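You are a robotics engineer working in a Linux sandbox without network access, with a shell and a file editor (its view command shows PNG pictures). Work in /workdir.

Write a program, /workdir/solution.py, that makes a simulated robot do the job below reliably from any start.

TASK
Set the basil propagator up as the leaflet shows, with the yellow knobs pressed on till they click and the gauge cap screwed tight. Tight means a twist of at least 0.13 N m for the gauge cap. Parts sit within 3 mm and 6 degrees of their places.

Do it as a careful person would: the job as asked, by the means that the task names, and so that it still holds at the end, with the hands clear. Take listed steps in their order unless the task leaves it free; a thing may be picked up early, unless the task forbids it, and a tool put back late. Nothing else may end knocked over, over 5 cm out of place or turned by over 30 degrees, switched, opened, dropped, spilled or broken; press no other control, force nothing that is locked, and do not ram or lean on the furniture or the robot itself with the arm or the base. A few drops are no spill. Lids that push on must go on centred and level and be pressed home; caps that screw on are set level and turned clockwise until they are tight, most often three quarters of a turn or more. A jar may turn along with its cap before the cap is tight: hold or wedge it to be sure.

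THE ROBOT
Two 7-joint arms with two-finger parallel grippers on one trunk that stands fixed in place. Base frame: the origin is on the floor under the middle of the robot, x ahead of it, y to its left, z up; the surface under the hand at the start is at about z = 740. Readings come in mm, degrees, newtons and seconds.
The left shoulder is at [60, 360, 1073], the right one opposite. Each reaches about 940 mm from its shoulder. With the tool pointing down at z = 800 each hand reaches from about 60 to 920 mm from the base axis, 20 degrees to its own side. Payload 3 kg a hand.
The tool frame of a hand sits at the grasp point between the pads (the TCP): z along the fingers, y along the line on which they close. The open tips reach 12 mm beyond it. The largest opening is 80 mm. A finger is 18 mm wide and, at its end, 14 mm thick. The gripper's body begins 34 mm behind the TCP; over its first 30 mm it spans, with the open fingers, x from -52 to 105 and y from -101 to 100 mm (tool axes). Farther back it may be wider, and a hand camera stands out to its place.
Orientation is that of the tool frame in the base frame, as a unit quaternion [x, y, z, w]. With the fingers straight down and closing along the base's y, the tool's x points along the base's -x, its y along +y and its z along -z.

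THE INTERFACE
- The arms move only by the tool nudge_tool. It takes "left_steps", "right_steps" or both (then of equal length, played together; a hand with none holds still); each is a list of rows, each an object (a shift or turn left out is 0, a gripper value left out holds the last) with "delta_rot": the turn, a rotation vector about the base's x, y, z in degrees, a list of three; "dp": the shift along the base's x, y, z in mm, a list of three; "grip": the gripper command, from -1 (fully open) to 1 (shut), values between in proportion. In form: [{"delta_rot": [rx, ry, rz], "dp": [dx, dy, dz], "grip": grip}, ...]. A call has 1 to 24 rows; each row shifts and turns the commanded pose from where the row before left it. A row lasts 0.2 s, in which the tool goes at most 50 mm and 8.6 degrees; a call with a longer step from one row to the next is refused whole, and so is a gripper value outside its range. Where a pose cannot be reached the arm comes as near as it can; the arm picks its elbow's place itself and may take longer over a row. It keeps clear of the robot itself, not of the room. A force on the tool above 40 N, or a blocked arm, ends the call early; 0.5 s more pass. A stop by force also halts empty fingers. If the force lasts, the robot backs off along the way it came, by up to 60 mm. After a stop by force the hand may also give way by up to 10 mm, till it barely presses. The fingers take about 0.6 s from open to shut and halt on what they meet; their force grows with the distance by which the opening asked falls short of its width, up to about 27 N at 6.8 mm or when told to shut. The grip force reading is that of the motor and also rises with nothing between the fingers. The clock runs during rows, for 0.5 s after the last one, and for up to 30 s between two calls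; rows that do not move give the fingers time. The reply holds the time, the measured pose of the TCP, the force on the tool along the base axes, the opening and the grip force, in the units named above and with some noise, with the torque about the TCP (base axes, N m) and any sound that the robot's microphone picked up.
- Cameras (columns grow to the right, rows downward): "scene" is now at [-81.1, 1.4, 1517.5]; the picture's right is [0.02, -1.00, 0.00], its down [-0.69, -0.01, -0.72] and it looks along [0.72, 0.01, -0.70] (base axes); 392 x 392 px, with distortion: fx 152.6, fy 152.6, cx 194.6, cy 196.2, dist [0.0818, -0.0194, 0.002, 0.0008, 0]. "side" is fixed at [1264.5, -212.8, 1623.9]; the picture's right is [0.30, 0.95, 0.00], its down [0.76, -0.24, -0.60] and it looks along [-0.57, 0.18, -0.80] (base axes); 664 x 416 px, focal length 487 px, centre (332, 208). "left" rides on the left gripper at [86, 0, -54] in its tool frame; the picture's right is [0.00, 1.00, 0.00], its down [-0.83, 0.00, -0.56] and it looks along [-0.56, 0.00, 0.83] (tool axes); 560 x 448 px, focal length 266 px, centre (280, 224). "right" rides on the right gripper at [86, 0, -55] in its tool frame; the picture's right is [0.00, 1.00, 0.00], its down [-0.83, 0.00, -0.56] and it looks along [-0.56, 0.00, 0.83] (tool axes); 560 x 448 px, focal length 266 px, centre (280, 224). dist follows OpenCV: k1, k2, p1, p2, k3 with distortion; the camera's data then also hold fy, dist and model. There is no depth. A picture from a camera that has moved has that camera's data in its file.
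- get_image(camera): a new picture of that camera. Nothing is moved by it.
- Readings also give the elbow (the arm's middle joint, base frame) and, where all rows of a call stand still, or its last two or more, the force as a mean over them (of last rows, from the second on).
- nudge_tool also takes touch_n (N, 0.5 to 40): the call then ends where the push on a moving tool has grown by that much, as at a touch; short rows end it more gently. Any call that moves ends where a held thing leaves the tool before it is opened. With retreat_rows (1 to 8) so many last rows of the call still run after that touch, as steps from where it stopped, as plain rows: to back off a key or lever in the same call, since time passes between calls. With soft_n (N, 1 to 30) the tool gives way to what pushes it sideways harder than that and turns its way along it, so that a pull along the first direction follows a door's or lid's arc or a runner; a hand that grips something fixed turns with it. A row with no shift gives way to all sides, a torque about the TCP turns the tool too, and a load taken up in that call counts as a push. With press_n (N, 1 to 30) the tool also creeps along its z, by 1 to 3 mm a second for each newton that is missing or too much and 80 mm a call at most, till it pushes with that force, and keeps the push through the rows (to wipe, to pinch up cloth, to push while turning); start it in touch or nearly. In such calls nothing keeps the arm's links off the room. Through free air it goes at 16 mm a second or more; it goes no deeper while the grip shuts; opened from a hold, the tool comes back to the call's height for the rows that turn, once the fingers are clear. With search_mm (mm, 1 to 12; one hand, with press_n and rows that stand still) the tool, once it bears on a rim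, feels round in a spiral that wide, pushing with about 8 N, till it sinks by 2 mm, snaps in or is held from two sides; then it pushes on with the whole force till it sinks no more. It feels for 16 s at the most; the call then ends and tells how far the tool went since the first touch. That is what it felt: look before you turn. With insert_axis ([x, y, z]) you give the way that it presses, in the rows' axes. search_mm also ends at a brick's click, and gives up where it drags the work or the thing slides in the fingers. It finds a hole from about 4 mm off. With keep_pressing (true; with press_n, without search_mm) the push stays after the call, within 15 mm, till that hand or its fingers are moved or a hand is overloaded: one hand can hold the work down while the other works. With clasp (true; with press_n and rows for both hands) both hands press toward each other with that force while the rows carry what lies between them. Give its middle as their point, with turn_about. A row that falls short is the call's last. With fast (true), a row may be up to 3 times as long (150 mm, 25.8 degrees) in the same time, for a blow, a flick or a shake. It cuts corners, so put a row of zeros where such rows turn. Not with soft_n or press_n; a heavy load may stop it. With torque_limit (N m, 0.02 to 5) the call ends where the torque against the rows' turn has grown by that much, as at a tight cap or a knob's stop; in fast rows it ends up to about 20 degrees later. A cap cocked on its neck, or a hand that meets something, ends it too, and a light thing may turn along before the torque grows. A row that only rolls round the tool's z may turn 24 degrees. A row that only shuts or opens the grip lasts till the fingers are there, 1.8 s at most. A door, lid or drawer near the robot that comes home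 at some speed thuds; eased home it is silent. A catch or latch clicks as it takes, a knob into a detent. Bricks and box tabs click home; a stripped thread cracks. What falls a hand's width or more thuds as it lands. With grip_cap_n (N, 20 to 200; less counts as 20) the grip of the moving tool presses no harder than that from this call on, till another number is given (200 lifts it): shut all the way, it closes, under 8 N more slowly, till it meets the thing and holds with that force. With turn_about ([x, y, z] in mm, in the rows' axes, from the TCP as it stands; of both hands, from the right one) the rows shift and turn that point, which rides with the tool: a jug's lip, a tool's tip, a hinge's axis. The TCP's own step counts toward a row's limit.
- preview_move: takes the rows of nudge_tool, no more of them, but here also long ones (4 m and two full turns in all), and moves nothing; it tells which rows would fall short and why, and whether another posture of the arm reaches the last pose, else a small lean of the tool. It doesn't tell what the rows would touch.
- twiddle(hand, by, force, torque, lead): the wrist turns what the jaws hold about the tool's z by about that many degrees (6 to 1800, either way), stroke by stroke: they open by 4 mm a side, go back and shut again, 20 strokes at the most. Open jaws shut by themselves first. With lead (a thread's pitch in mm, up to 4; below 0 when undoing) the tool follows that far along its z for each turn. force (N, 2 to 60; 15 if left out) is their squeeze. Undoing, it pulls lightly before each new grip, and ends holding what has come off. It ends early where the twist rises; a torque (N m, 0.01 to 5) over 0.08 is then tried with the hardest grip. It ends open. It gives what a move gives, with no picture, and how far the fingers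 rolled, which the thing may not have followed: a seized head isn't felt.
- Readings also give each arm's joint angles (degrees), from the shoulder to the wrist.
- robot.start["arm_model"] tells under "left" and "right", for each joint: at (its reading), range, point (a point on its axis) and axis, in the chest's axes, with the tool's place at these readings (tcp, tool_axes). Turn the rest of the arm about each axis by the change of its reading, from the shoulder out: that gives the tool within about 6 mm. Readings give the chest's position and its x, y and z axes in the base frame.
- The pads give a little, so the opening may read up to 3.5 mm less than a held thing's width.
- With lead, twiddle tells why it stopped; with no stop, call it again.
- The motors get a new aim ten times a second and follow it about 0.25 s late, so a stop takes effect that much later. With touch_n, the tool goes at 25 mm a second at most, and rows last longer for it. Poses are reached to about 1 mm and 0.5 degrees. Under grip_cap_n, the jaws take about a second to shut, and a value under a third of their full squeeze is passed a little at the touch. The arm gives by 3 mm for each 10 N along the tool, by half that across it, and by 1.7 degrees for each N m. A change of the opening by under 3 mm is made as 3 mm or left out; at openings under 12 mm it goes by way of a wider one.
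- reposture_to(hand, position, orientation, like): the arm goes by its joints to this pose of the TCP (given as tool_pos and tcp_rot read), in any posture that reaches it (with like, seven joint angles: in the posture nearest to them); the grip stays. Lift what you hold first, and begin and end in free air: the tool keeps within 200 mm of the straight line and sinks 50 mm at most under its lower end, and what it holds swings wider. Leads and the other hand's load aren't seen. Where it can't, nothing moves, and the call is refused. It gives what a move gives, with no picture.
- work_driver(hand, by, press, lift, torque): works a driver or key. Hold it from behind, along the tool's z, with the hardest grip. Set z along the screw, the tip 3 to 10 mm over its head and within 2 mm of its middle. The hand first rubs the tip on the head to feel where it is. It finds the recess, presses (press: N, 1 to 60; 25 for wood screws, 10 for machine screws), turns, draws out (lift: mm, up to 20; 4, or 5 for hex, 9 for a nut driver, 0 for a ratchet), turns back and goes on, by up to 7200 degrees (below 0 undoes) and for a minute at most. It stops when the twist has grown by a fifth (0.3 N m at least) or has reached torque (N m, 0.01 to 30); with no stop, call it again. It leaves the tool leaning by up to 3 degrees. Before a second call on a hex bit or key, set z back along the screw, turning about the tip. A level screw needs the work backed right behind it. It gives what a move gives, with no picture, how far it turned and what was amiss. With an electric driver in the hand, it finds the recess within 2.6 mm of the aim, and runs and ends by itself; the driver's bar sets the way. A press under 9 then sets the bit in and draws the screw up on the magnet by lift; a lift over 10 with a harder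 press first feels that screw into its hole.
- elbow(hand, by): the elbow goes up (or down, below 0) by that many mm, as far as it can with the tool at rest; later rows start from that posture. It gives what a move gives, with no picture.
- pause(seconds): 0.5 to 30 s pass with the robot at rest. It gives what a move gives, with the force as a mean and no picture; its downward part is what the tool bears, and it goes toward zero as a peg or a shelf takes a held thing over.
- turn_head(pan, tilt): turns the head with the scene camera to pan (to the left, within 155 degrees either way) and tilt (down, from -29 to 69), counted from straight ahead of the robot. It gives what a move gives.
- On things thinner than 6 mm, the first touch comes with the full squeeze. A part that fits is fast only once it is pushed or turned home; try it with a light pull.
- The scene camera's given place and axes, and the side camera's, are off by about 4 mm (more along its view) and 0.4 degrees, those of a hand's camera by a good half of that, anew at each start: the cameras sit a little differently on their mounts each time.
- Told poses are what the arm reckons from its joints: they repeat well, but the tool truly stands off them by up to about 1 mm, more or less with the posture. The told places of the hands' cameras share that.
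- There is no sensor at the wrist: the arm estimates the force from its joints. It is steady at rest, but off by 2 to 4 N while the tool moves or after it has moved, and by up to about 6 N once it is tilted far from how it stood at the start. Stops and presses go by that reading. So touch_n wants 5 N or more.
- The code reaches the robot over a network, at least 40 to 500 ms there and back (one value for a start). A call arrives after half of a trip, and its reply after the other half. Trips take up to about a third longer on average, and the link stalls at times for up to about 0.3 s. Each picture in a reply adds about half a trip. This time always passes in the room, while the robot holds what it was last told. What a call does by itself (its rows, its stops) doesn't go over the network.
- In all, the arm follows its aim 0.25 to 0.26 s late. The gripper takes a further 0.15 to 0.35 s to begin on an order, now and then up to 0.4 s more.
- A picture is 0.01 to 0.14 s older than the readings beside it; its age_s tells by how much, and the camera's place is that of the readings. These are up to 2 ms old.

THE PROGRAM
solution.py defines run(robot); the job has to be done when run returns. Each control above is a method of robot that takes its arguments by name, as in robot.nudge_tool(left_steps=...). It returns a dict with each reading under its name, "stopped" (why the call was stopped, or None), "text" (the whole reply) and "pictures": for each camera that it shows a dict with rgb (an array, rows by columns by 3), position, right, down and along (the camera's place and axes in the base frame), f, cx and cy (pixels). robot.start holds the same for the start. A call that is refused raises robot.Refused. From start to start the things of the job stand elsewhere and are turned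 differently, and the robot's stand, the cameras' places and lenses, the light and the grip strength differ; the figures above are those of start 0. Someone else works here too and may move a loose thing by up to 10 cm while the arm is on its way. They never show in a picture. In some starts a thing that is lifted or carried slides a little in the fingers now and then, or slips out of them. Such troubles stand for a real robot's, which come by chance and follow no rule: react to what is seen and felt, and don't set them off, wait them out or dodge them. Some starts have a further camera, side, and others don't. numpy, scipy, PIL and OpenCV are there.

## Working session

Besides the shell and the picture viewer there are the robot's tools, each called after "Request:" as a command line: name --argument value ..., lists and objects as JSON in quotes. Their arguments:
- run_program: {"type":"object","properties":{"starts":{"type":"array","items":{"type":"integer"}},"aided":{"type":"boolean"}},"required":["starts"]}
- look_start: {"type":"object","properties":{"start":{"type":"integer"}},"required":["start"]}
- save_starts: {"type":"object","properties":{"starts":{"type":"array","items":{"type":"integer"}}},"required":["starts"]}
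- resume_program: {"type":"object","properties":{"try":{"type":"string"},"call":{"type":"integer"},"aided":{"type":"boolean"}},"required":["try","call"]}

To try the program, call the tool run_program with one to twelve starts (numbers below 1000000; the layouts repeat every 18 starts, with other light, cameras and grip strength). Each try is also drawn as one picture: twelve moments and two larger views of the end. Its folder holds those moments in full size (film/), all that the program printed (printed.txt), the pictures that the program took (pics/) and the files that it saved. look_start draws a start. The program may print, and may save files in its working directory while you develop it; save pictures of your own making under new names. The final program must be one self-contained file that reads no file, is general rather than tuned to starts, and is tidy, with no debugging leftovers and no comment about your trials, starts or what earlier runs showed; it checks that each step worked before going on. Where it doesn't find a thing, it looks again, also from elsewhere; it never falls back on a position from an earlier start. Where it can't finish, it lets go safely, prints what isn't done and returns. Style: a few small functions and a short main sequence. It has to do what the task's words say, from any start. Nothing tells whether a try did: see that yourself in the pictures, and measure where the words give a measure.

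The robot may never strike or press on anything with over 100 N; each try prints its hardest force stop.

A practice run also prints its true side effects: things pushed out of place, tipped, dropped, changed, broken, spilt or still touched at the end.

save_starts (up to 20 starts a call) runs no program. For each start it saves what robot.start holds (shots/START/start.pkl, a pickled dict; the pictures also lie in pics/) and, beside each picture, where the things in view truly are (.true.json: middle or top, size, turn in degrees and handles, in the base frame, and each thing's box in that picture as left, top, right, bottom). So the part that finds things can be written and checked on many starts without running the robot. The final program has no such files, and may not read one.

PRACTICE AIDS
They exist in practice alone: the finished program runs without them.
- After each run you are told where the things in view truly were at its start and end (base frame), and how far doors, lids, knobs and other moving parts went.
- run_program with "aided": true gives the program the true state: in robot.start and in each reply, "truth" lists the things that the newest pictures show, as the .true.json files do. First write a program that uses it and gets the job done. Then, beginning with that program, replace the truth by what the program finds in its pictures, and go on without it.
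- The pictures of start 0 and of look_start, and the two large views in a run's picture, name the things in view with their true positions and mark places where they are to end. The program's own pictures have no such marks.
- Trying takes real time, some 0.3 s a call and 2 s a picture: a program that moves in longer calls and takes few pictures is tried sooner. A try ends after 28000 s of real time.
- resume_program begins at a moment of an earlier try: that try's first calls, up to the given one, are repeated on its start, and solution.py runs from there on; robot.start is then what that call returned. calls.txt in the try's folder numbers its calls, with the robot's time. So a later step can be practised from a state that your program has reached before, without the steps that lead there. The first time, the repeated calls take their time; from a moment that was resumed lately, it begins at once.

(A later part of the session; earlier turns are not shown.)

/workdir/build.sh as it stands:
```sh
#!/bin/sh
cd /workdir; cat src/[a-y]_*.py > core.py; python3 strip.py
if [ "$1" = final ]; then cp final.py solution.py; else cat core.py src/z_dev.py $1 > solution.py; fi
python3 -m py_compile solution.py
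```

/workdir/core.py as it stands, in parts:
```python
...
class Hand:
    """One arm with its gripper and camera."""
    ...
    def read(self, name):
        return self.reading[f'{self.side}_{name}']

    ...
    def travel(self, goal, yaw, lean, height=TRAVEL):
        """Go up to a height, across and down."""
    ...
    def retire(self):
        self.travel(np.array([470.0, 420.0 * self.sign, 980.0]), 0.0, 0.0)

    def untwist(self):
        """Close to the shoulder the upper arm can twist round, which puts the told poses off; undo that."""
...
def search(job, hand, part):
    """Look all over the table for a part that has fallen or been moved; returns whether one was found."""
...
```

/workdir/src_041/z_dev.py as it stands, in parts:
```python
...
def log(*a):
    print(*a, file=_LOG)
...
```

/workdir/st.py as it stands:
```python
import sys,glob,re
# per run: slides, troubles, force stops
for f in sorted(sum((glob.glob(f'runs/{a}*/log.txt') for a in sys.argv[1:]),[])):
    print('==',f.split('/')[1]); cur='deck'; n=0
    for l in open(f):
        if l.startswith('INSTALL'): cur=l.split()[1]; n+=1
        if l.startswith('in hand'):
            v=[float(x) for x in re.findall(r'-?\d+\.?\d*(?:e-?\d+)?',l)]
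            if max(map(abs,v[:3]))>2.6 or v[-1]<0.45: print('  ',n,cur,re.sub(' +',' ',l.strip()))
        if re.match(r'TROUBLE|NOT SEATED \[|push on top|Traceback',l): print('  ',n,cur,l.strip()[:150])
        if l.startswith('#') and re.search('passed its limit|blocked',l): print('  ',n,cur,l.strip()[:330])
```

Request:
run_program --starts '[1024,310,1026,1027,1028,1029,1030,1031,1032,1033,1034,1035]' --aided false

```text
start 1024: the program ran to its end; ended at 1387 s after 727 calls; force stops 0; side effects: none; picture: runs/041_start1024/film.png
truly, at the start (base frame, mm): propagator tank middle [791.0, -49.0, 778.0], turned -16.0 degrees; planting deck middle [684.0, 241.0, 758.0], turned -87.0 degrees; level float middle [861.0, 300.0, 796.0], turned -87.0 degrees; seedling pot middle [609.0, -272.0, 766.0], turned -91.0 degrees; basil seedling middle [607.0, -354.0, 780.0], turned 179.0 degrees; clear dome middle [605.0, -439.0, 776.0], turned -91.0 degrees; seedling pot middle [686.0, -274.0, 766.0], turned -91.0 degrees; basil seedling middle [685.0, -356.0, 780.0], turned -146.0 degrees; clear dome middle [683.0, -441.0, 776.0], turned -91.0 degrees; seedling pot middle [764.0, -275.0, 766.0], turned -91.0 degrees; basil seedling middle [763.0, -357.0, 780.0], turned -111.0 degrees; clear dome middle [761.0, -442.0, 776.0], turned -91.0 degrees; seedling pot middle [842.0, -277.0, 766.0], turned -91.0 degrees; basil seedling middle [841.0, -359.0, 780.0], turned -76.0 degrees; clear dome middle [839.0, -444.0, 776.0], turned -91.0 degrees; locking knob middle [828.0, 370.0, 751.0], turned -85.0 degrees
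truly, at the end (base frame, mm): propagator tank middle [633.0, -42.0, 778.0], turned 92.0 degrees; planting deck middle [633.0, -42.0, 814.0], turned -88.0 degrees; level float middle [633.0, -42.0, 793.0], turned -128.0 degrees; seedling pot middle [676.0, -96.0, 794.0], turned -71.0 degrees; basil seedling middle [673.0, 13.0, 811.0], turned -161.0 degrees; clear dome middle [593.0, -97.0, 838.0], turned -57.0 degrees; seedling pot middle [590.0, 9.0, 794.0], turned -6.0 degrees; basil seedling middle [676.0, -95.0, 811.0], turned -164.0 degrees; clear dome middle [591.0, 8.0, 838.0], turned -49.0 degrees; seedling pot middle [594.0, -97.0, 794.0], turned -151.0 degrees; basil seedling middle [591.0, 9.0, 811.0], turned -117.0 degrees; clear dome middle [676.0, -95.0, 838.0], turned -60.0 degrees; seedling pot middle [672.0, 13.0, 794.0], turned -114.0 degrees; basil seedling middle [593.0, -97.0, 811.0], turned -61.0 degrees; clear dome middle [673.0, 13.0, 838.0], turned -52.0 degrees; locking knob middle [562.0, 59.0, 814.0], turned -111.0 degrees
Trouble: the knob is not where it was seen.
The propagator is set up.

start 310: the program ran to its end; ended at 1355 s after 770 calls; force stops 0; side effects: none; picture: runs/041_start310/film.png
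truly, at the start (base frame, mm): propagator tank middle [745.0, -21.0, 778.0], turned -85.0 degrees; planting deck middle [646.0, 290.0, 758.0], turned 86.0 degrees; level float middle [840.0, 344.0, 796.0], turned -92.0 degrees; seedling pot middle [586.0, -224.0, 766.0], turned -89.0 degrees; basil seedling middle [588.0, -306.0, 780.0], turned -179.0 degrees; clear dome middle [589.0, -391.0, 776.0], turned -89.0 degrees; seedling pot middle [664.0, -223.0, 766.0], turned -89.0 degrees; basil seedling middle [666.0, -305.0, 780.0], turned -144.0 degrees; clear dome middle [667.0, -390.0, 776.0], turned -89.0 degrees; seedling pot middle [742.0, -222.0, 766.0], turned -89.0 degrees; basil seedling middle [744.0, -304.0, 780.0], turned -109.0 degrees; clear dome middle [745.0, -389.0, 776.0], turned -89.0 degrees; seedling pot middle [820.0, -220.0, 766.0], turned -89.0 degrees; basil seedling middle [822.0, -302.0, 780.0], turned -74.0 degrees; clear dome middle [823.0, -387.0, 776.0], turned -89.0 degrees; locking knob middle [774.0, 300.0, 751.0], turned 13.0 degrees
truly, at the end (base frame, mm): propagator tank middle [609.0, 16.0, 778.0], turned -90.0 degrees; planting deck middle [609.0, 17.0, 814.0], turned 90.0 degrees; level float middle [610.0, 18.0, 793.0], turned -133.0 degrees; seedling pot middle [650.0, -36.0, 794.0], turned -66.0 degrees; basil seedling middle [651.0, -36.0, 811.0], turned 164.0 degrees; clear dome middle [568.0, -36.0, 838.0], turned -53.0 degrees; seedling pot middle [567.0, -36.0, 794.0], turned -150.0 degrees; basil seedling middle [650.0, 70.0, 811.0], turned -133.0 degrees; clear dome middle [568.0, 71.0, 838.0], turned -46.0 degrees; seedling pot middle [568.0, 71.0, 794.0], turned -10.0 degrees; basil seedling middle [569.0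, 72.0, 811.0], turned -24.0 degrees; clear dome middle [651.0, -37.0, 838.0], turned -57.0 degrees; seedling pot middle [651.0, 71.0, 794.0], turned -113.0 degrees; basil seedling middle [568.0, -36.0, 811.0], turned -66.0 degrees; clear dome middle [650.0, 70.0, 838.0], turned -54.0 degrees; locking knob middle [676.0, 120.0, 814.0], turned -93.0 degrees
Trouble: the dome is not where it was seen.
The propagator is set up.

start 1026: the program ran to its end; ended at 1639 s after 806 calls; force stops 0; side effects: none; picture: runs/041_start1026/film.png
truly, at the start (base frame, mm): propagator tank middle [698.0, -28.0, 778.0], turned -175.0 degrees; planting deck middle [670.0, 291.0, 758.0], turned -90.0 degrees; level float middle [850.0, 341.0, 796.0], turned -90.0 degrees; seedling pot middle [633.0, -224.0, 766.0], turned -89.0 degrees; basil seedling middle [635.0, -306.0, 780.0], turned -179.0 degrees; clear dome middle [637.0, -391.0, 776.0], turned -89.0 degrees; seedling pot middle [711.0, -223.0, 766.0], turned -89.0 degrees; basil seedling middle [713.0, -305.0, 780.0], turned -144.0 degrees; clear dome middle [715.0, -390.0, 776.0], turned -89.0 degrees; seedling pot middle [789.0, -221.0, 766.0], turned -89.0 degrees; basil seedling middle [791.0, -303.0, 780.0], turned -109.0 degrees; clear dome middle [792.0, -388.0, 776.0], turned -89.0 degrees; seedling pot middle [867.0, -219.0, 766.0], turned -89.0 degrees; basil seedling middle [869.0, -301.0, 780.0], turned -74.0 degrees; clear dome middle [870.0, -386.0, 776.0], turned -89.0 degrees; locking knob middle [813.0, 418.0, 751.0], turned -135.0 degrees
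truly, at the end (base frame, mm): propagator tank middle [647.0, -3.0, 778.0], turned -92.0 degrees; planting deck middle [646.0, -2.0, 814.0], turned -92.0 degrees; level float middle [646.0, -2.0, 793.0], turned -123.0 degrees; seedling pot middle [689.0, 49.0, 794.0], turned -41.0 degrees; basil seedling middle [690.0, 50.0, 811.0], turned -170.0 degrees; clear dome middle [606.0, 50.0, 838.0], turned -49.0 degrees; seedling pot middle [686.0, -58.0, 794.0], turned -176.0 degrees; basil seedling middle [686.0, -57.0, 811.0], turned -163.0 degrees; clear dome middle [686.0, -58.0, 838.0], turned -61.0 degrees; seedling pot middle [607.0, 51.0, 794.0], turned -73.0 degrees; basil seedling middle [606.0, 49.0, 811.0], turned -27.0 degrees; clear dome middle [688.0, 48.0, 838.0], turned -53.0 degrees; seedling pot middle [604.0, -54.0, 794.0], turned -69.0 degrees; basil seedling middle [604.0, -54.0, 811.0], turned -69.0 degrees; clear dome middle [605.0, -54.0, 838.0], turned -58.0 degrees; locking knob middle [576.0, -104.0, 814.0], turned 178.0 degrees
The propagator is set up.

start 1027: the program ran to its end; ended at 1295 s after 767 calls; force stops 0; side effects: none; picture: runs/041_start1027/film.png
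truly, at the start (base frame, mm): propagator tank middle [761.0, -56.0, 778.0], turned -10.0 degrees; planting deck middle [649.0, 241.0, 758.0], turned -88.0 degrees; level float middle [827.0, 297.0, 796.0], turned -88.0 degrees; seedling pot middle [630.0, -282.0, 766.0], turned -90.0 degrees; basil seedling middle [630.0, -364.0, 780.0], turned -180.0 degrees; clear dome middle [630.0, -449.0, 776.0], turned -90.0 degrees; seedling pot middle [708.0, -282.0, 766.0], turned -90.0 degrees; basil seedling middle [708.0, -364.0, 780.0], turned -145.0 degrees; clear dome middle [708.0, -449.0, 776.0], turned -90.0 degrees; seedling pot middle [786.0, -281.0, 766.0], turned -90.0 degrees; basil seedling middle [786.0, -363.0, 780.0], turned -110.0 degrees; clear dome middle [786.0, -448.0, 776.0], turned -90.0 degrees; seedling pot middle [864.0, -281.0, 766.0], turned -90.0 degrees; basil seedling middle [864.0, -363.0, 780.0], turned -75.0 degrees; clear dome middle [864.0, -448.0, 776.0], turned -90.0 degrees; locking knob middle [804.0, 356.0, 751.0], turned 156.0 degrees
truly, at the end (base frame, mm): propagator tank middle [626.0, -42.0, 778.0], turned 90.0 degrees; planting deck middle [627.0, -43.0, 814.0], turned -90.0 degrees; level float middle [625.0, -41.0, 793.0], turned -118.0 degrees; seedling pot middle [669.0, 10.0, 794.0], turned -32.0 degrees; basil seedling middle [586.0, 11.0, 811.0], turned -94.0 degrees; clear dome middle [585.0, 10.0, 838.0], turned -46.0 degrees; seedling pot middle [667.0, -96.0, 794.0], turned -113.0 degrees; basil seedling middle [667.0, -95.0, 811.0], turned -161.0 degrees; clear dome middle [667.0, -97.0, 838.0], turned -58.0 degrees; seedling pot middle [586.0, 11.0, 794.0], turned -21.0 degrees; basil seedling middle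 [669.0, 10.0, 811.0], turned -99.0 degrees; clear dome middle [668.0, 10.0, 838.0], turned -52.0 degrees; seedling pot middle [586.0, -95.0, 794.0], turned -69.0 degrees; basil seedling middle [584.0, -95.0, 811.0], turned -68.0 degrees; clear dome middle [585.0, -96.0, 838.0], turned -56.0 degrees; locking knob middle [695.0, 61.0, 814.0], turned 57.0 degrees
The propagator is set up.

start 1028: the program ran to its end; ended at 1109 s after 713 calls; force stops 0; side effects: none; picture: runs/041_start1028/film.png
truly, at the start (base frame, mm): propagator tank middle [726.0, -75.0, 778.0], turned -168.0 degrees; planting deck middle [663.0, 238.0, 758.0], turned -89.0 degrees; level float middle [842.0, 290.0, 796.0], turned -89.0 degrees; seedling pot middle [623.0, -261.0, 766.0], turned -93.0 degrees; basil seedling middle [619.0, -343.0, 780.0], turned 177.0 degrees; clear dome middle [615.0, -428.0, 776.0], turned -93.0 degrees; seedling pot middle [701.0, -264.0, 766.0], turned -93.0 degrees; basil seedling middle [697.0, -346.0, 780.0], turned -148.0 degrees; clear dome middle [693.0, -431.0, 776.0], turned -93.0 degrees; seedling pot middle [779.0, -268.0, 766.0], turned -93.0 degrees; basil seedling middle [775.0, -350.0, 780.0], turned -113.0 degrees; clear dome middle [771.0, -435.0, 776.0], turned -93.0 degrees; seedling pot middle [857.0, -272.0, 766.0], turned -93.0 degrees; basil seedling middle [853.0, -354.0, 780.0], turned -78.0 degrees; clear dome middle [849.0, -439.0, 776.0], turned -93.0 degrees; locking knob middle [784.0, 329.0, 751.0], turned -179.0 degrees
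truly, at the end (base frame, mm): propagator tank middle [641.0, -53.0, 778.0], turned -91.0 degrees; planting deck middle [641.0, -54.0, 814.0], turned -91.0 degrees; level float middle [641.0, -52.0, 793.0], turned -122.0 degrees; seedling pot middle [683.0, -2.0, 794.0], turned -24.0 degrees; basil seedling middle [683.0, -2.0, 811.0], turned -175.0 degrees; clear dome middle [598.0, -106.0, 838.0], turned -61.0 degrees; seedling pot middle [682.0, -109.0, 794.0], turned -129.0 degrees; basil seedling middle [683.0, -109.0, 811.0], turned -168.0 degrees; clear dome middle [601.0, -1.0, 838.0], turned -52.0 degrees; seedling pot middle [599.0, -106.0, 794.0], turned -154.0 degrees; basil seedling middle [602.0, -1.0, 811.0], turned -31.0 degrees; clear dome middle [682.0, -110.0, 838.0], turned -65.0 degrees; seedling pot middle [601.0, 0.0, 794.0], turned -136.0 degrees; basil seedling middle [598.0, -107.0, 811.0], turned -75.0 degrees; clear dome middle [683.0, -2.0, 838.0], turned -57.0 degrees; locking knob middle [706.0, -157.0, 814.0], turned 146.0 degrees
The propagator is set up.

start 1029: the program ran to its end; ended at 1143 s after 733 calls; force stops 0; side effects: none; picture: runs/041_start1029/film.png
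truly, at the start (base frame, mm): propagator tank middle [770.0, -13.0, 778.0], turned -90.0 degrees; planting deck middle [669.0, 292.0, 758.0], turned -92.0 degrees; level float middle [851.0, 334.0, 796.0], turned -92.0 degrees; seedling pot middle [597.0, -222.0, 766.0], turned -87.0 degrees; basil seedling middle [601.0, -303.0, 780.0], turned -177.0 degrees; clear dome middle [606.0, -388.0, 776.0], turned -87.0 degrees; seedling pot middle [675.0, -218.0, 766.0], turned -87.0 degrees; basil seedling middle [679.0, -299.0, 780.0], turned -142.0 degrees; clear dome middle [684.0, -384.0, 776.0], turned -87.0 degrees; seedling pot middle [753.0, -214.0, 766.0], turned -87.0 degrees; basil seedling middle [757.0, -295.0, 780.0], turned -107.0 degrees; clear dome middle [761.0, -380.0, 776.0], turned -87.0 degrees; seedling pot middle [831.0, -210.0, 766.0], turned -87.0 degrees; basil seedling middle [835.0, -291.0, 780.0], turned -72.0 degrees; clear dome middle [839.0, -376.0, 776.0], turned -87.0 degrees; locking knob middle [800.0, 410.0, 751.0], turned -170.0 degrees
truly, at the end (base frame, mm): propagator tank middle [625.0, -2.0, 778.0], turned -92.0 degrees; planting deck middle [626.0, -3.0, 814.0], turned -92.0 degrees; level float middle [626.0, -1.0, 793.0], turned -125.0 degrees; seedling pot middle [665.0, -57.0, 794.0], turned -65.0 degrees; basil seedling middle [665.0, -58.0, 811.0], turned 163.0 degrees; clear dome middle [583.0, -55.0, 838.0], turned -54.0 degrees; seedling pot middle [586.0, 51.0, 794.0], turned -72.0 degrees; basil seedling middle [668.0, 49.0, 811.0], turned -134.0 degrees; clear dome middle [586.0, 50.0, 838.0], turned -47.0 degrees; seedling pot middle [583.0, -55.0, 794.0], turned -155.0 degrees; basil seedling middle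 [587.0, 52.0, 811.0], turned -24.0 degrees; clear dome middle [665.0, -58.0, 838.0], turned -59.0 degrees; seedling pot middle [669.0, 50.0, 794.0], turned -124.0 degrees; basil seedling middle [583.0, -54.0, 811.0], turned -66.0 degrees; clear dome middle [668.0, 50.0, 838.0], turned -52.0 degrees; locking knob middle [560.0, 103.0, 814.0], turned 77.0 degrees
Trouble: the pot is not where it was seen.
The propagator is set up.

start 1030: the program ran to its end; ended at 1205 s after 740 calls; force stops 0; side effects: none; picture: runs/041_start1030/film.png
truly, at the start (base frame, mm): propagator tank middle [745.0, -21.0, 778.0], turned -85.0 degrees; planting deck middle [646.0, 290.0, 758.0], turned 86.0 degrees; level float middle [840.0, 344.0, 796.0], turned -92.0 degrees; seedling pot middle [586.0, -224.0, 766.0], turned -89.0 degrees; basil seedling middle [588.0, -306.0, 780.0], turned -179.0 degrees; clear dome middle [589.0, -391.0, 776.0], turned -89.0 degrees; seedling pot middle [664.0, -223.0, 766.0], turned -89.0 degrees; basil seedling middle [666.0, -305.0, 780.0], turned -144.0 degrees; clear dome middle [667.0, -390.0, 776.0], turned -89.0 degrees; seedling pot middle [742.0, -222.0, 766.0], turned -89.0 degrees; basil seedling middle [744.0, -304.0, 780.0], turned -109.0 degrees; clear dome middle [745.0, -389.0, 776.0], turned -89.0 degrees; seedling pot middle [820.0, -220.0, 766.0], turned -89.0 degrees; basil seedling middle [822.0, -302.0, 780.0], turned -74.0 degrees; clear dome middle [823.0, -387.0, 776.0], turned -89.0 degrees; locking knob middle [774.0, 300.0, 751.0], turned 13.0 degrees
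truly, at the end (base frame, mm): propagator tank middle [616.0, 8.0, 778.0], turned -92.0 degrees; planting deck middle [617.0, 7.0, 814.0], turned 88.0 degrees; level float middle [616.0, 9.0, 793.0], turned -124.0 degrees; seedling pot middle [655.0, -48.0, 794.0], turned -66.0 degrees; basil seedling middle [657.0, -48.0, 811.0], turned 161.0 degrees; clear dome middle [573.0, -45.0, 838.0], turned -54.0 degrees; seedling pot middle [575.0, -45.0, 794.0], turned -151.0 degrees; basil seedling middle [578.0, 60.0, 811.0], turned -60.0 degrees; clear dome middle [578.0, 60.0, 838.0], turned -47.0 degrees; seedling pot middle [579.0, 61.0, 794.0], turned -12.0 degrees; basil seedling middle [574.0, -45.0, 811.0], turned -103.0 degrees; clear dome middle [655.0, -49.0, 838.0], turned -59.0 degrees; seedling pot middle [660.0, 57.0, 794.0], turned -112.0 degrees; basil seedling middle [660.0, 57.0, 811.0], turned -65.0 degrees; clear dome middle [659.0, 57.0, 838.0], turned -52.0 degrees; locking knob middle [688.0, 108.0, 814.0], turned -94.0 degrees
The propagator is set up.

start 1031: the program ran to its end; ended at 1330 s after 834 calls; force stops 0; side effects: none; picture: runs/041_start1031/film.png
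truly, at the start (base frame, mm): propagator tank middle [779.0, -46.0, 778.0], turned -70.0 degrees; planting deck middle [667.0, 253.0, 758.0], turned -89.0 degrees; level float middle [846.0, 306.0, 796.0], turned -89.0 degrees; seedling pot middle [611.0, -274.0, 766.0], turned -86.0 degrees; basil seedling middle [618.0, -355.0, 780.0], turned -176.0 degrees; clear dome middle [624.0, -440.0, 776.0], turned -86.0 degrees; seedling pot middle [689.0, -268.0, 766.0], turned -86.0 degrees; basil seedling middle [695.0, -349.0, 780.0], turned -141.0 degrees; clear dome middle [702.0, -434.0, 776.0], turned -86.0 degrees; seedling pot middle [767.0, -261.0, 766.0], turned -86.0 degrees; basil seedling middle [773.0, -343.0, 780.0], turned -106.0 degrees; clear dome middle [780.0, -428.0, 776.0], turned -86.0 degrees; seedling pot middle [845.0, -255.0, 766.0], turned -86.0 degrees; basil seedling middle [851.0, -337.0, 780.0], turned -71.0 degrees; clear dome middle [858.0, -422.0, 776.0], turned -86.0 degrees; locking knob middle [874.0, 260.0, 751.0], turned 114.0 degrees
truly, at the end (base frame, mm): propagator tank middle [636.0, -33.0, 778.0], turned -90.0 degrees; planting deck middle [637.0, -32.0, 814.0], turned -89.0 degrees; level float middle [635.0, -32.0, 793.0], turned -130.0 degrees; seedling pot middle [678.0, -85.0, 794.0], turned -60.0 degrees; basil seedling middle [595.0, -86.0, 811.0], turned -168.0 degrees; clear dome middle [594.0, 20.0, 838.0], turned -42.0 degrees; seedling pot middle [595.0, 20.0, 794.0], turned -28.0 degrees; basil seedling middle [595.0, 19.0, 811.0], turned -56.0 degrees; clear dome middle [678.0, -85.0, 838.0], turned -55.0 degrees; seedling pot middle [595.0, -85.0, 794.0], turned -146.0 degrees; basil seedling middle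 [680.0, -84.0, 811.0], turned -123.0 degrees; clear dome middle [676.0, 22.0, 838.0], turned -48.0 degrees; seedling pot middle [677.0, 22.0, 794.0], turned -112.0 degrees; basil seedling middle [678.0, 21.0, 811.0], turned -60.0 degrees; clear dome middle [595.0, -85.0, 838.0], turned -54.0 degrees; locking knob middle [568.0, 70.0, 814.0], turned 61.0 degrees
Trouble: the knob is not where it was seen.
The propagator is set up.

start 1032: the program ran to its end; ended at 1310 s after 819 calls; force stops 0; side effects: none; picture: runs/041_start1032/film.png
truly, at the start (base frame, mm): propagator tank middle [694.0, -96.0, 778.0], turned 29.0 degrees; planting deck middle [661.0, 198.0, 758.0], turned -92.0 degrees; level float middle [843.0, 242.0, 796.0], turned -92.0 degrees; seedling pot middle [620.0, -311.0, 766.0], turned -93.0 degrees; basil seedling middle [615.0, -393.0, 780.0], turned 177.0 degrees; clear dome middle [610.0, -478.0, 776.0], turned -93.0 degrees; seedling pot middle [698.0, -316.0, 766.0], turned -93.0 degrees; basil seedling middle [693.0, -398.0, 780.0], turned -148.0 degrees; clear dome middle [688.0, -483.0, 776.0], turned -93.0 degrees; seedling pot middle [776.0, -320.0, 766.0], turned -93.0 degrees; basil seedling middle [771.0, -402.0, 780.0], turned -113.0 degrees; clear dome middle [766.0, -487.0, 776.0], turned -93.0 degrees; seedling pot middle [853.0, -325.0, 766.0], turned -93.0 degrees; basil seedling middle [849.0, -407.0, 780.0], turned -78.0 degrees; clear dome middle [844.0, -491.0, 776.0], turned -93.0 degrees; locking knob middle [793.0, 240.0, 751.0], turned -168.0 degrees
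truly, at the end (base frame, mm): propagator tank middle [636.0, -93.0, 778.0], turned 90.0 degrees; planting deck middle [635.0, -92.0, 814.0], turned -90.0 degrees; level float middle [635.0, -95.0, 793.0], turned -133.0 degrees; seedling pot middle [676.0, -39.0, 794.0], turned -30.0 degrees; basil seedling middle [593.0, -144.0, 811.0], turned -168.0 degrees; clear dome middle [594.0, -144.0, 838.0], turned -59.0 degrees; seedling pot middle [595.0, -39.0, 794.0], turned -7.0 degrees; basil seedling middle [595.0, -39.0, 811.0], turned -154.0 degrees; clear dome middle [595.0, -39.0, 838.0], turned -51.0 degrees; seedling pot middle [593.0, -144.0, 794.0], turned -146.0 degrees; basil seedling middle [677.0, -146.0, 811.0], turned -121.0 degrees; clear dome middle [677.0, -146.0, 838.0], turned -62.0 degrees; seedling pot middle [676.0, -145.0, 794.0], turned -148.0 degrees; basil seedling middle [677.0, -40.0, 811.0], turned -57.0 degrees; clear dome middle [677.0, -39.0, 838.0], turned -56.0 degrees; locking knob middle [705.0, 10.0, 814.0], turned 173.0 degrees
Trouble: the pot is not where it was seen.
The propagator is set up.

start 1033: the program ran to its end; ended at 1363 s after 829 calls; force stops 0; side effects: none; picture: runs/041_start1033/film.png
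truly, at the start (base frame, mm): propagator tank middle [716.0, 17.0, 778.0], turned -176.0 degrees; planting deck middle [670.0, 291.0, 758.0], turned -90.0 degrees; level float middle [850.0, 341.0, 796.0], turned -90.0 degrees; seedling pot middle [621.0, -202.0, 766.0], turned -95.0 degrees; basil seedling middle [614.0, -283.0, 780.0], turned 175.0 degrees; clear dome middle [607.0, -368.0, 776.0], turned -95.0 degrees; seedling pot middle [699.0, -208.0, 766.0], turned -95.0 degrees; basil seedling middle [692.0, -290.0, 780.0], turned -150.0 degrees; clear dome middle [685.0, -375.0, 776.0], turned -95.0 degrees; seedling pot middle [776.0, -215.0, 766.0], turned -95.0 degrees; basil seedling middle [770.0, -296.0, 780.0], turned -115.0 degrees; clear dome middle [762.0, -381.0, 776.0], turned -95.0 degrees; seedling pot middle [854.0, -221.0, 766.0], turned -95.0 degrees; basil seedling middle [847.0, -303.0, 780.0], turned -80.0 degrees; clear dome middle [840.0, -388.0, 776.0], turned -95.0 degrees; locking knob middle [882.0, 407.0, 751.0], turned 48.0 degrees
truly, at the end (base frame, mm): propagator tank middle [648.0, 3.0, 778.0], turned -90.0 degrees; planting deck middle [648.0, 4.0, 814.0], turned -90.0 degrees; level float middle [649.0, 3.0, 793.0], turned -130.0 degrees; seedling pot middle [689.0, 57.0, 794.0], turned -28.0 degrees; basil seedling middle [688.0, 57.0, 811.0], turned -179.0 degrees; clear dome middle [689.0, 57.0, 838.0], turned -63.0 degrees; seedling pot middle [690.0, -48.0, 794.0], turned -168.0 degrees; basil seedling middle [690.0, -48.0, 811.0], turned -169.0 degrees; clear dome middle [690.0, -48.0, 838.0], turned -68.0 degrees; seedling pot middle [607.0, 58.0, 794.0], turned -166.0 degrees; basil seedling middle [607.0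, 58.0, 811.0], turned -33.0 degrees; clear dome middle [608.0, 57.0, 838.0], turned -56.0 degrees; seedling pot middle [608.0, -49.0, 794.0], turned -125.0 degrees; basil seedling middle [607.0, -50.0, 811.0], turned -74.0 degrees; clear dome middle [609.0, -50.0, 838.0], turned -64.0 degrees; locking knob middle [581.0, -101.0, 814.0], turned 14.0 degrees
Trouble: the gauge cap is not where it was seen.
The propagator is set up.

start 1034: the program ran to its end; ended at 1454 s after 804 calls; force stops 0; side effects: none; picture: runs/041_start1034/film.png
truly, at the start (base frame, mm): propagator tank middle [672.0, -47.0, 778.0], turned -100.0 degrees; planting deck middle [679.0, 243.0, 758.0], turned -89.0 degrees; level float middle [859.0, 295.0, 796.0], turned -89.0 degrees; seedling pot middle [612.0, -275.0, 766.0], turned -91.0 degrees; basil seedling middle [610.0, -357.0, 780.0], turned 179.0 degrees; clear dome middle [608.0, -442.0, 776.0], turned -91.0 degrees; seedling pot middle [690.0, -277.0, 766.0], turned -91.0 degrees; basil seedling middle [688.0, -359.0, 780.0], turned -146.0 degrees; clear dome middle [686.0, -444.0, 776.0], turned -91.0 degrees; seedling pot middle [768.0, -279.0, 766.0], turned -91.0 degrees; basil seedling middle [766.0, -361.0, 780.0], turned -111.0 degrees; clear dome middle [764.0, -446.0, 776.0], turned -91.0 degrees; seedling pot middle [846.0, -281.0, 766.0], turned -91.0 degrees; basil seedling middle [844.0, -363.0, 780.0], turned -76.0 degrees; clear dome middle [842.0, -448.0, 776.0], turned -91.0 degrees; locking knob middle [813.0, 369.0, 751.0], turned -158.0 degrees
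truly, at the end (base frame, mm): propagator tank middle [634.0, -43.0, 778.0], turned -91.0 degrees; planting deck middle [634.0, -43.0, 814.0], turned -90.0 degrees; level float middle [633.0, -44.0, 793.0], turned -131.0 degrees; seedling pot middle [674.0, -96.0, 794.0], turned -67.0 degrees; basil seedling middle [676.0, 10.0, 811.0], turned -171.0 degrees; clear dome middle [592.0, -96.0, 838.0], turned -57.0 degrees; seedling pot middle [592.0, -96.0, 794.0], turned -152.0 degrees; basil seedling middle [675.0, -97.0, 811.0], turned -163.0 degrees; clear dome middle [593.0, 9.0, 838.0], turned -50.0 degrees; seedling pot middle [594.0, 10.0, 794.0], turned -44.0 degrees; basil seedling middle [593.0, 8.0, 811.0], turned -27.0 degrees; clear dome middle [674.0, -97.0, 838.0], turned -62.0 degrees; seedling pot middle [676.0, 9.0, 794.0], turned -106.0 degrees; basil seedling middle [592.0, -95.0, 811.0], turned -70.0 degrees; clear dome middle [675.0, 9.0, 838.0], turned -54.0 degrees; locking knob middle [703.0, 59.0, 814.0], turned 86.0 degrees
Trouble: the pot is not where it was seen.
The propagator is set up.

start 1035: the program ran to its end; ended at 1233 s after 807 calls; force stops 0; side effects: none; picture: runs/041_start1035/film.png
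truly, at the start (base frame, mm): propagator tank middle [761.0, -92.0, 778.0], turned -162.0 degrees; planting deck middle [653.0, 192.0, 758.0], turned -88.0 degrees; level float middle [831.0, 248.0, 796.0], turned -88.0 degrees; seedling pot middle [625.0, -309.0, 766.0], turned -94.0 degrees; basil seedling middle [620.0, -391.0, 780.0], turned 176.0 degrees; clear dome middle [615.0, -475.0, 776.0], turned -94.0 degrees; seedling pot middle [703.0, -314.0, 766.0], turned -94.0 degrees; basil seedling middle [698.0, -395.0, 780.0], turned -149.0 degrees; clear dome middle [693.0, -480.0, 776.0], turned -94.0 degrees; seedling pot middle [781.0, -318.0, 766.0], turned -94.0 degrees; basil seedling middle [776.0, -400.0, 780.0], turned -114.0 degrees; clear dome middle [770.0, -485.0, 776.0], turned -94.0 degrees; seedling pot middle [859.0, -323.0, 766.0], turned -94.0 degrees; basil seedling middle [854.0, -405.0, 780.0], turned -79.0 degrees; clear dome middle [848.0, -490.0, 776.0], turned -94.0 degrees; locking knob middle [908.0, 258.0, 747.0], turned 150.0 degrees
truly, at the end (base frame, mm): propagator tank middle [630.0, -93.0, 778.0], turned -90.0 degrees; planting deck middle [631.0, -92.0, 814.0], turned -90.0 degrees; level float middle [630.0, -93.0, 793.0], turned -108.0 degrees; seedling pot middle [673.0, -40.0, 794.0], turned -31.0 degrees; basil seedling middle [673.0, -39.0, 811.0], turned -163.0 degrees; clear dome middle [590.0, -39.0, 838.0], turned -51.0 degrees; seedling pot middle [673.0, -144.0, 794.0], turned -180.0 degrees; basil seedling middle [672.0, -146.0, 811.0], turned -156.0 degrees; clear dome middle [673.0, -145.0, 838.0], turned -63.0 degrees; seedling pot middle [590.0, -38.0, 794.0], turned -66.0 degrees; basil seedling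 middle [591.0, -38.0, 811.0], turned -120.0 degrees; clear dome middle [673.0, -40.0, 838.0], turned -55.0 degrees; seedling pot middle [590.0, -145.0, 794.0], turned -64.0 degrees; basil seedling middle [590.0, -145.0, 811.0], turned -63.0 degrees; clear dome middle [591.0, -145.0, 838.0], turned -62.0 degrees; locking knob middle [563.0, 10.0, 814.0], turned 113.0 degrees
Trouble: the gauge cap is not in the fingers.
The propagator is set up.
```

```bash
cd /workdir; grep -H UNTWIST runs/041_start*/log.txt | cut -c10-120; for d in runs/041_start*; do echo "$(basename $d) clicks $(grep -ci 'heard.*\(click\|snap\)' $d/log.txt) torque $(grep 'torque_limit' $d/log.txt | grep -ci '[|\]].*torque') maxJ3 $(grep -o ' J \[[^]]*' $d/log.txt | awk -F, '{v=$3<0?-$3:$3; if(v>m)m=v}END{print m}') thud $(grep -c thud $d/log.txt)"; done; grep torque_limit runs/041_start1026/log.txt | cut -c1-330 | tail -2; python st.py 041 | cut -c1-130 | head -50
```

```text
041_start1024 clicks 4 torque 0 maxJ3  116 thud 0
041_start1026 clicks 4 torque 0 maxJ3  116 thud 0
041_start1027 clicks 4 torque 0 maxJ3  115 thud 0
041_start1028 clicks 4 torque 0 maxJ3  115 thud 0
041_start1029 clicks 4 torque 0 maxJ3  116 thud 0
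041_start1030 clicks 4 torque 0 maxJ3  116 thud 0
041_start1031 clicks 4 torque 0 maxJ3  60 thud 0
041_start1032 clicks 4 torque 0 maxJ3  113 thud 0
041_start1033 clicks 4 torque 0 maxJ3  110 thud 0
041_start1034 clicks 4 torque 0 maxJ3  115 thud 0
041_start1035 clicks 4 torque 0 maxJ3  64 thud 1
041_start310 clicks 4 torque 0 maxJ3  115 thud 0
#387 863.0 nudge l n24 {'press_n': 14, 'insert_axis': [0, 0, -1], 'torque_limit': 0.35} [647.2, -3.1, 861.9] F [-0.5, 1.6, 3.4] Tz 0.09 w 27.9 J [23, 40, 11, 93, -9, 48, 18] stopped in row 12 (left hand): the torque grew by the amount asked; the commanded pose is now the measured one
#396 875.9 nudge l n24 {'press_n': 14, 'insert_axis': [0, 0, -1], 'torque_limit': 0.35} [648.3, -3.5, 862.1] F [-0.7, 2.4, 2.2] Tz -0.14 w 27.7 J [26, 39, 7, 94, -6, 47, 33] stopped in row 3 (left hand): the torque grew by the amount asked; the commanded pose is now the measured one
== 041_start1024
   4 knob TROUBLE the knob is not where it was seen 370.7
   15 dome in hand [ 0.4 -0.6 4.2] [-0.8 1.4] 0.84
   16 dome in hand [ 0.4 -0.5 4.5] [-0.4 1.8] 0.76
== 041_start1026
== 041_start1027
   13 seedling in hand [-0.6 1. -3.1] [ 3.9 -0.6] 0.85
== 041_start1028
== 041_start1029
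   9 pot TROUBLE the pot is not where it was seen 638.0
== 041_start1030
   14 seedling in hand [ 0.6 0.1 -2.8] [ 0.5 -2. ] 0.74
== 041_start1031
   4 knob TROUBLE the knob is not where it was seen 496.2
== 041_start1032
   10 pot TROUBLE the pot is not where it was seen 812.1
   13 seedling in hand [ 0.4 -0.2 -2.7] [-0.7 -0.9] 0.77
   16 dome in hand [0.4 1. 7. ] [-0.8 1.5] 0.76
== 041_start1033
   4 knob TROUBLE the gauge cap is not where it was seen 437.2
   12 seedling in hand [ 0.3 1.2 -2.8] [ 0. -2.6] 0.84
   15 dome in hand [0.1 0.7 3.3] [-0.9 0.9] 0.83
== 041_start1034
   9 pot TROUBLE the pot is not where it was seen 850.0
== 041_start1035
   6 gauge TROUBLE the gauge cap is not in the fingers 453.0
== 041_start310
   15 dome TROUBLE the dome is not where it was seen 1085.5
```

```bash
cd /workdir; for d in runs/041_start*; do echo -n "$(basename $d) torque stops $(grep 'torque_limit' $d/log.txt | grep -c 'torque grew'); "; python - $d <<'E'
import sys,re
out=[]
for l in open(sys.argv[1]+'/log.txt'):
    m=re.search(r' J \[([^]]*)\]',l)
    if m and l.startswith('#'):
        J=eval('['+m.group(1)+']')
        if abs(J[2])>80: out.append(l.split()[0]+l.split()[3])
print(len(out),' '.join(out[:14]))
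E
done; grep -B3 -A4 -m1 'J \[[-0-9]*, [-0-9]*, 11[0-9]' runs/041_start1026/log.txt | cut -c1-170
```

```text
041_start1024 torque stops 2; 1 #727r
041_start1026 torque stops 2; 1 #806r
041_start1027 torque stops 2; 1 #767r
041_start1028 torque stops 2; 1 #713r
041_start1029 torque stops 2; 1 #733r
041_start1030 torque stops 2; 1 #740r
041_start1031 torque stops 2; 0 
041_start1032 torque stops 2; 1 #819r
041_start1033 torque stops 2; 2 #444r #829r
041_start1034 torque stops 2; 1 #804r
041_start1035 torque stops 2; 0 
041_start310 torque stops 2; 2 #92l #770r
  look 148 right tcp [605.4 -56.3 909.7] yaw 29 lean 6 w 23.3
  fit deck v[148] -> [647.   -3.2 800.   88.6   0.    0. ] d [-0.4  0.3  0.  -0.   0.   0. ] m 0.98 
  fit dome v[148] -> [606.2 -54.9 806.    0.    0.    0. ] d [1.5 0.2 0.  0.  0.  0. ] m 0.62 
#806 1639.2 nudge r n16  [469.4, -419.4, 980.7] F [0.5, 1.1, 0.0] Tz 0.16 w 23.3 J [-124, 34, 116, 148, -38, 55, 21] 
```

```bash
cd /workdir; cat > x_left.py <<'E'


def _go(robot):
    hand = Hand(robot, 'left')
    print('before', hand.read('joint angles'))
    hand.untwist()
    print('after', hand.read('joint angles'), hand.tcp)
    hand.travel(np.array([620., 20, 930]), 30., 0.)
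    print('over the tank', hand.read('joint angles'), hand.tcp)
    hand.retire()
_run = _go
E
./build.sh x_left.py; grep '^#9[1-3] ' runs/041_start310/log.txt | cut -c1-150
```

```text
undefined set()
unused {'__init__', '_'}
 unused in slide_tank {'job'}
long [] lines 1496
#92 167.3 nudge l n18  [574.3, 230.8, 1001.4] F [1.7, 0.0, -0.9] Tz 0.13 w 40.7 J [-87, 9, 102, 134, -18, 39, 28] 
```

Request:
resume_program --try "041_start310" --call 92

```text
start 310: the program ran to its end; ended at 184 s after 4 calls; force stops 0; side effects: none; picture: runs/042_start310/film.png
truly, at the start (base frame, mm): propagator tank middle [745.0, -21.0, 778.0], turned -85.0 degrees; planting deck middle [646.0, 290.0, 758.0], turned 86.0 degrees; level float middle [840.0, 344.0, 796.0], turned -92.0 degrees; seedling pot middle [586.0, -224.0, 766.0], turned -89.0 degrees; basil seedling middle [588.0, -306.0, 780.0], turned -179.0 degrees; clear dome middle [589.0, -391.0, 776.0], turned -89.0 degrees; seedling pot middle [664.0, -223.0, 766.0], turned -89.0 degrees; basil seedling middle [666.0, -305.0, 780.0], turned -144.0 degrees; clear dome middle [667.0, -390.0, 776.0], turned -89.0 degrees; seedling pot middle [742.0, -222.0, 766.0], turned -89.0 degrees; basil seedling middle [744.0, -304.0, 780.0], turned -109.0 degrees; clear dome middle [745.0, -389.0, 776.0], turned -89.0 degrees; seedling pot middle [820.0, -220.0, 766.0], turned -89.0 degrees; basil seedling middle [822.0, -302.0, 780.0], turned -74.0 degrees; clear dome middle [823.0, -387.0, 776.0], turned -89.0 degrees; locking knob middle [774.0, 300.0, 751.0], turned 13.0 degrees
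truly, at the end (base frame, mm): propagator tank middle [612.0, 12.0, 778.0], turned -90.0 degrees; planting deck middle [612.0, 13.0, 814.0], turned 90.0 degrees; level float middle [840.0, 344.0, 796.0], turned -92.0 degrees; seedling pot middle [586.0, -224.0, 766.0], turned -89.0 degrees; basil seedling middle [588.0, -306.0, 780.0], turned -179.0 degrees; clear dome middle [589.0, -391.0, 776.0], turned -89.0 degrees; seedling pot middle [664.0, -223.0, 766.0], turned -89.0 degrees; basil seedling middle [666.0, -305.0, 780.0], turned -144.0 degrees; clear dome middle [667.0, -390.0, 776.0], turned -89.0 degrees; seedling pot middle [742.0, -222.0, 766.0], turned -89.0 degrees; basil seedling middle [744.0, -304.0, 780.0], turned -109.0 degrees; clear dome middle [745.0, -389.0, 776.0], turned -89.0 degrees; seedling pot middle [820.0, -220.0, 766.0], turned -89.0 degrees; basil seedling middle [822.0, -302.0, 780.0], turned -74.0 degrees; clear dome middle [823.0, -387.0, 776.0], turned -89.0 degrees; locking knob middle [774.0, 300.0, 751.0], turned 13.0 degrees
before [-87.1, 9.2, 102.0, 134.4, -18.1, 39.1, 27.6]
after [-5.6, -15.5, -2.7, 150.3, -1.4, 45.2, -7.7] [469.8 420.2 980.8]
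over the tank [19.0, 27.7, 13.7, 102.3, -7.9, 50.8, 66.0] [619.9  20.  930.4]
```

```bash
cd /workdir; ./build.sh final; md5sum solution.py; diff final_037.py solution.py; grep -nE "open\(|log\(|dump|pickle|truth|#.*(start|trial|run )" solution.py
```

```text
undefined set()
unused {'_', '__init__'}
 unused in slide_tank {'job'}
long [] lines 1496
d0f453876799271653a2bb955c54d9ac  solution.py
423a424
> ELBOW_UP = [0, 0, 0, 135, 0, 50, 0]
626a628,635
>     def untwist(self):
>         """Close to the shoulder the upper arm can twist round, which puts the told poses off; undo that."""
>         if abs(self.read('joint angles')[2]) > 80:
>             self.retire()
>             with suppress(self.robot.Refused):
>                 self.note(self.robot.reposture_to(hand=self.side, position=self.read('tool_pos'),
>                                                   orientation=self.read('tcp_rot'), like=ELBOW_UP))
> 
935a945
>     hand.untwist()
959a970
>     hand.untwist()
1173a1185
>         hand.untwist()
1249c1261,1263
<     hand.travel(np.r_[job.seat(offset)[:2], TRAVEL], hand.yaw, np.clip(hand.lean, -18, 28))
---
>     yaw, lean = hand.yaw, np.clip(hand.lean, -18, 28)
>     hand.untwist()
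>     hand.travel(np.r_[job.seat(offset)[:2], TRAVEL], yaw, lean)
```

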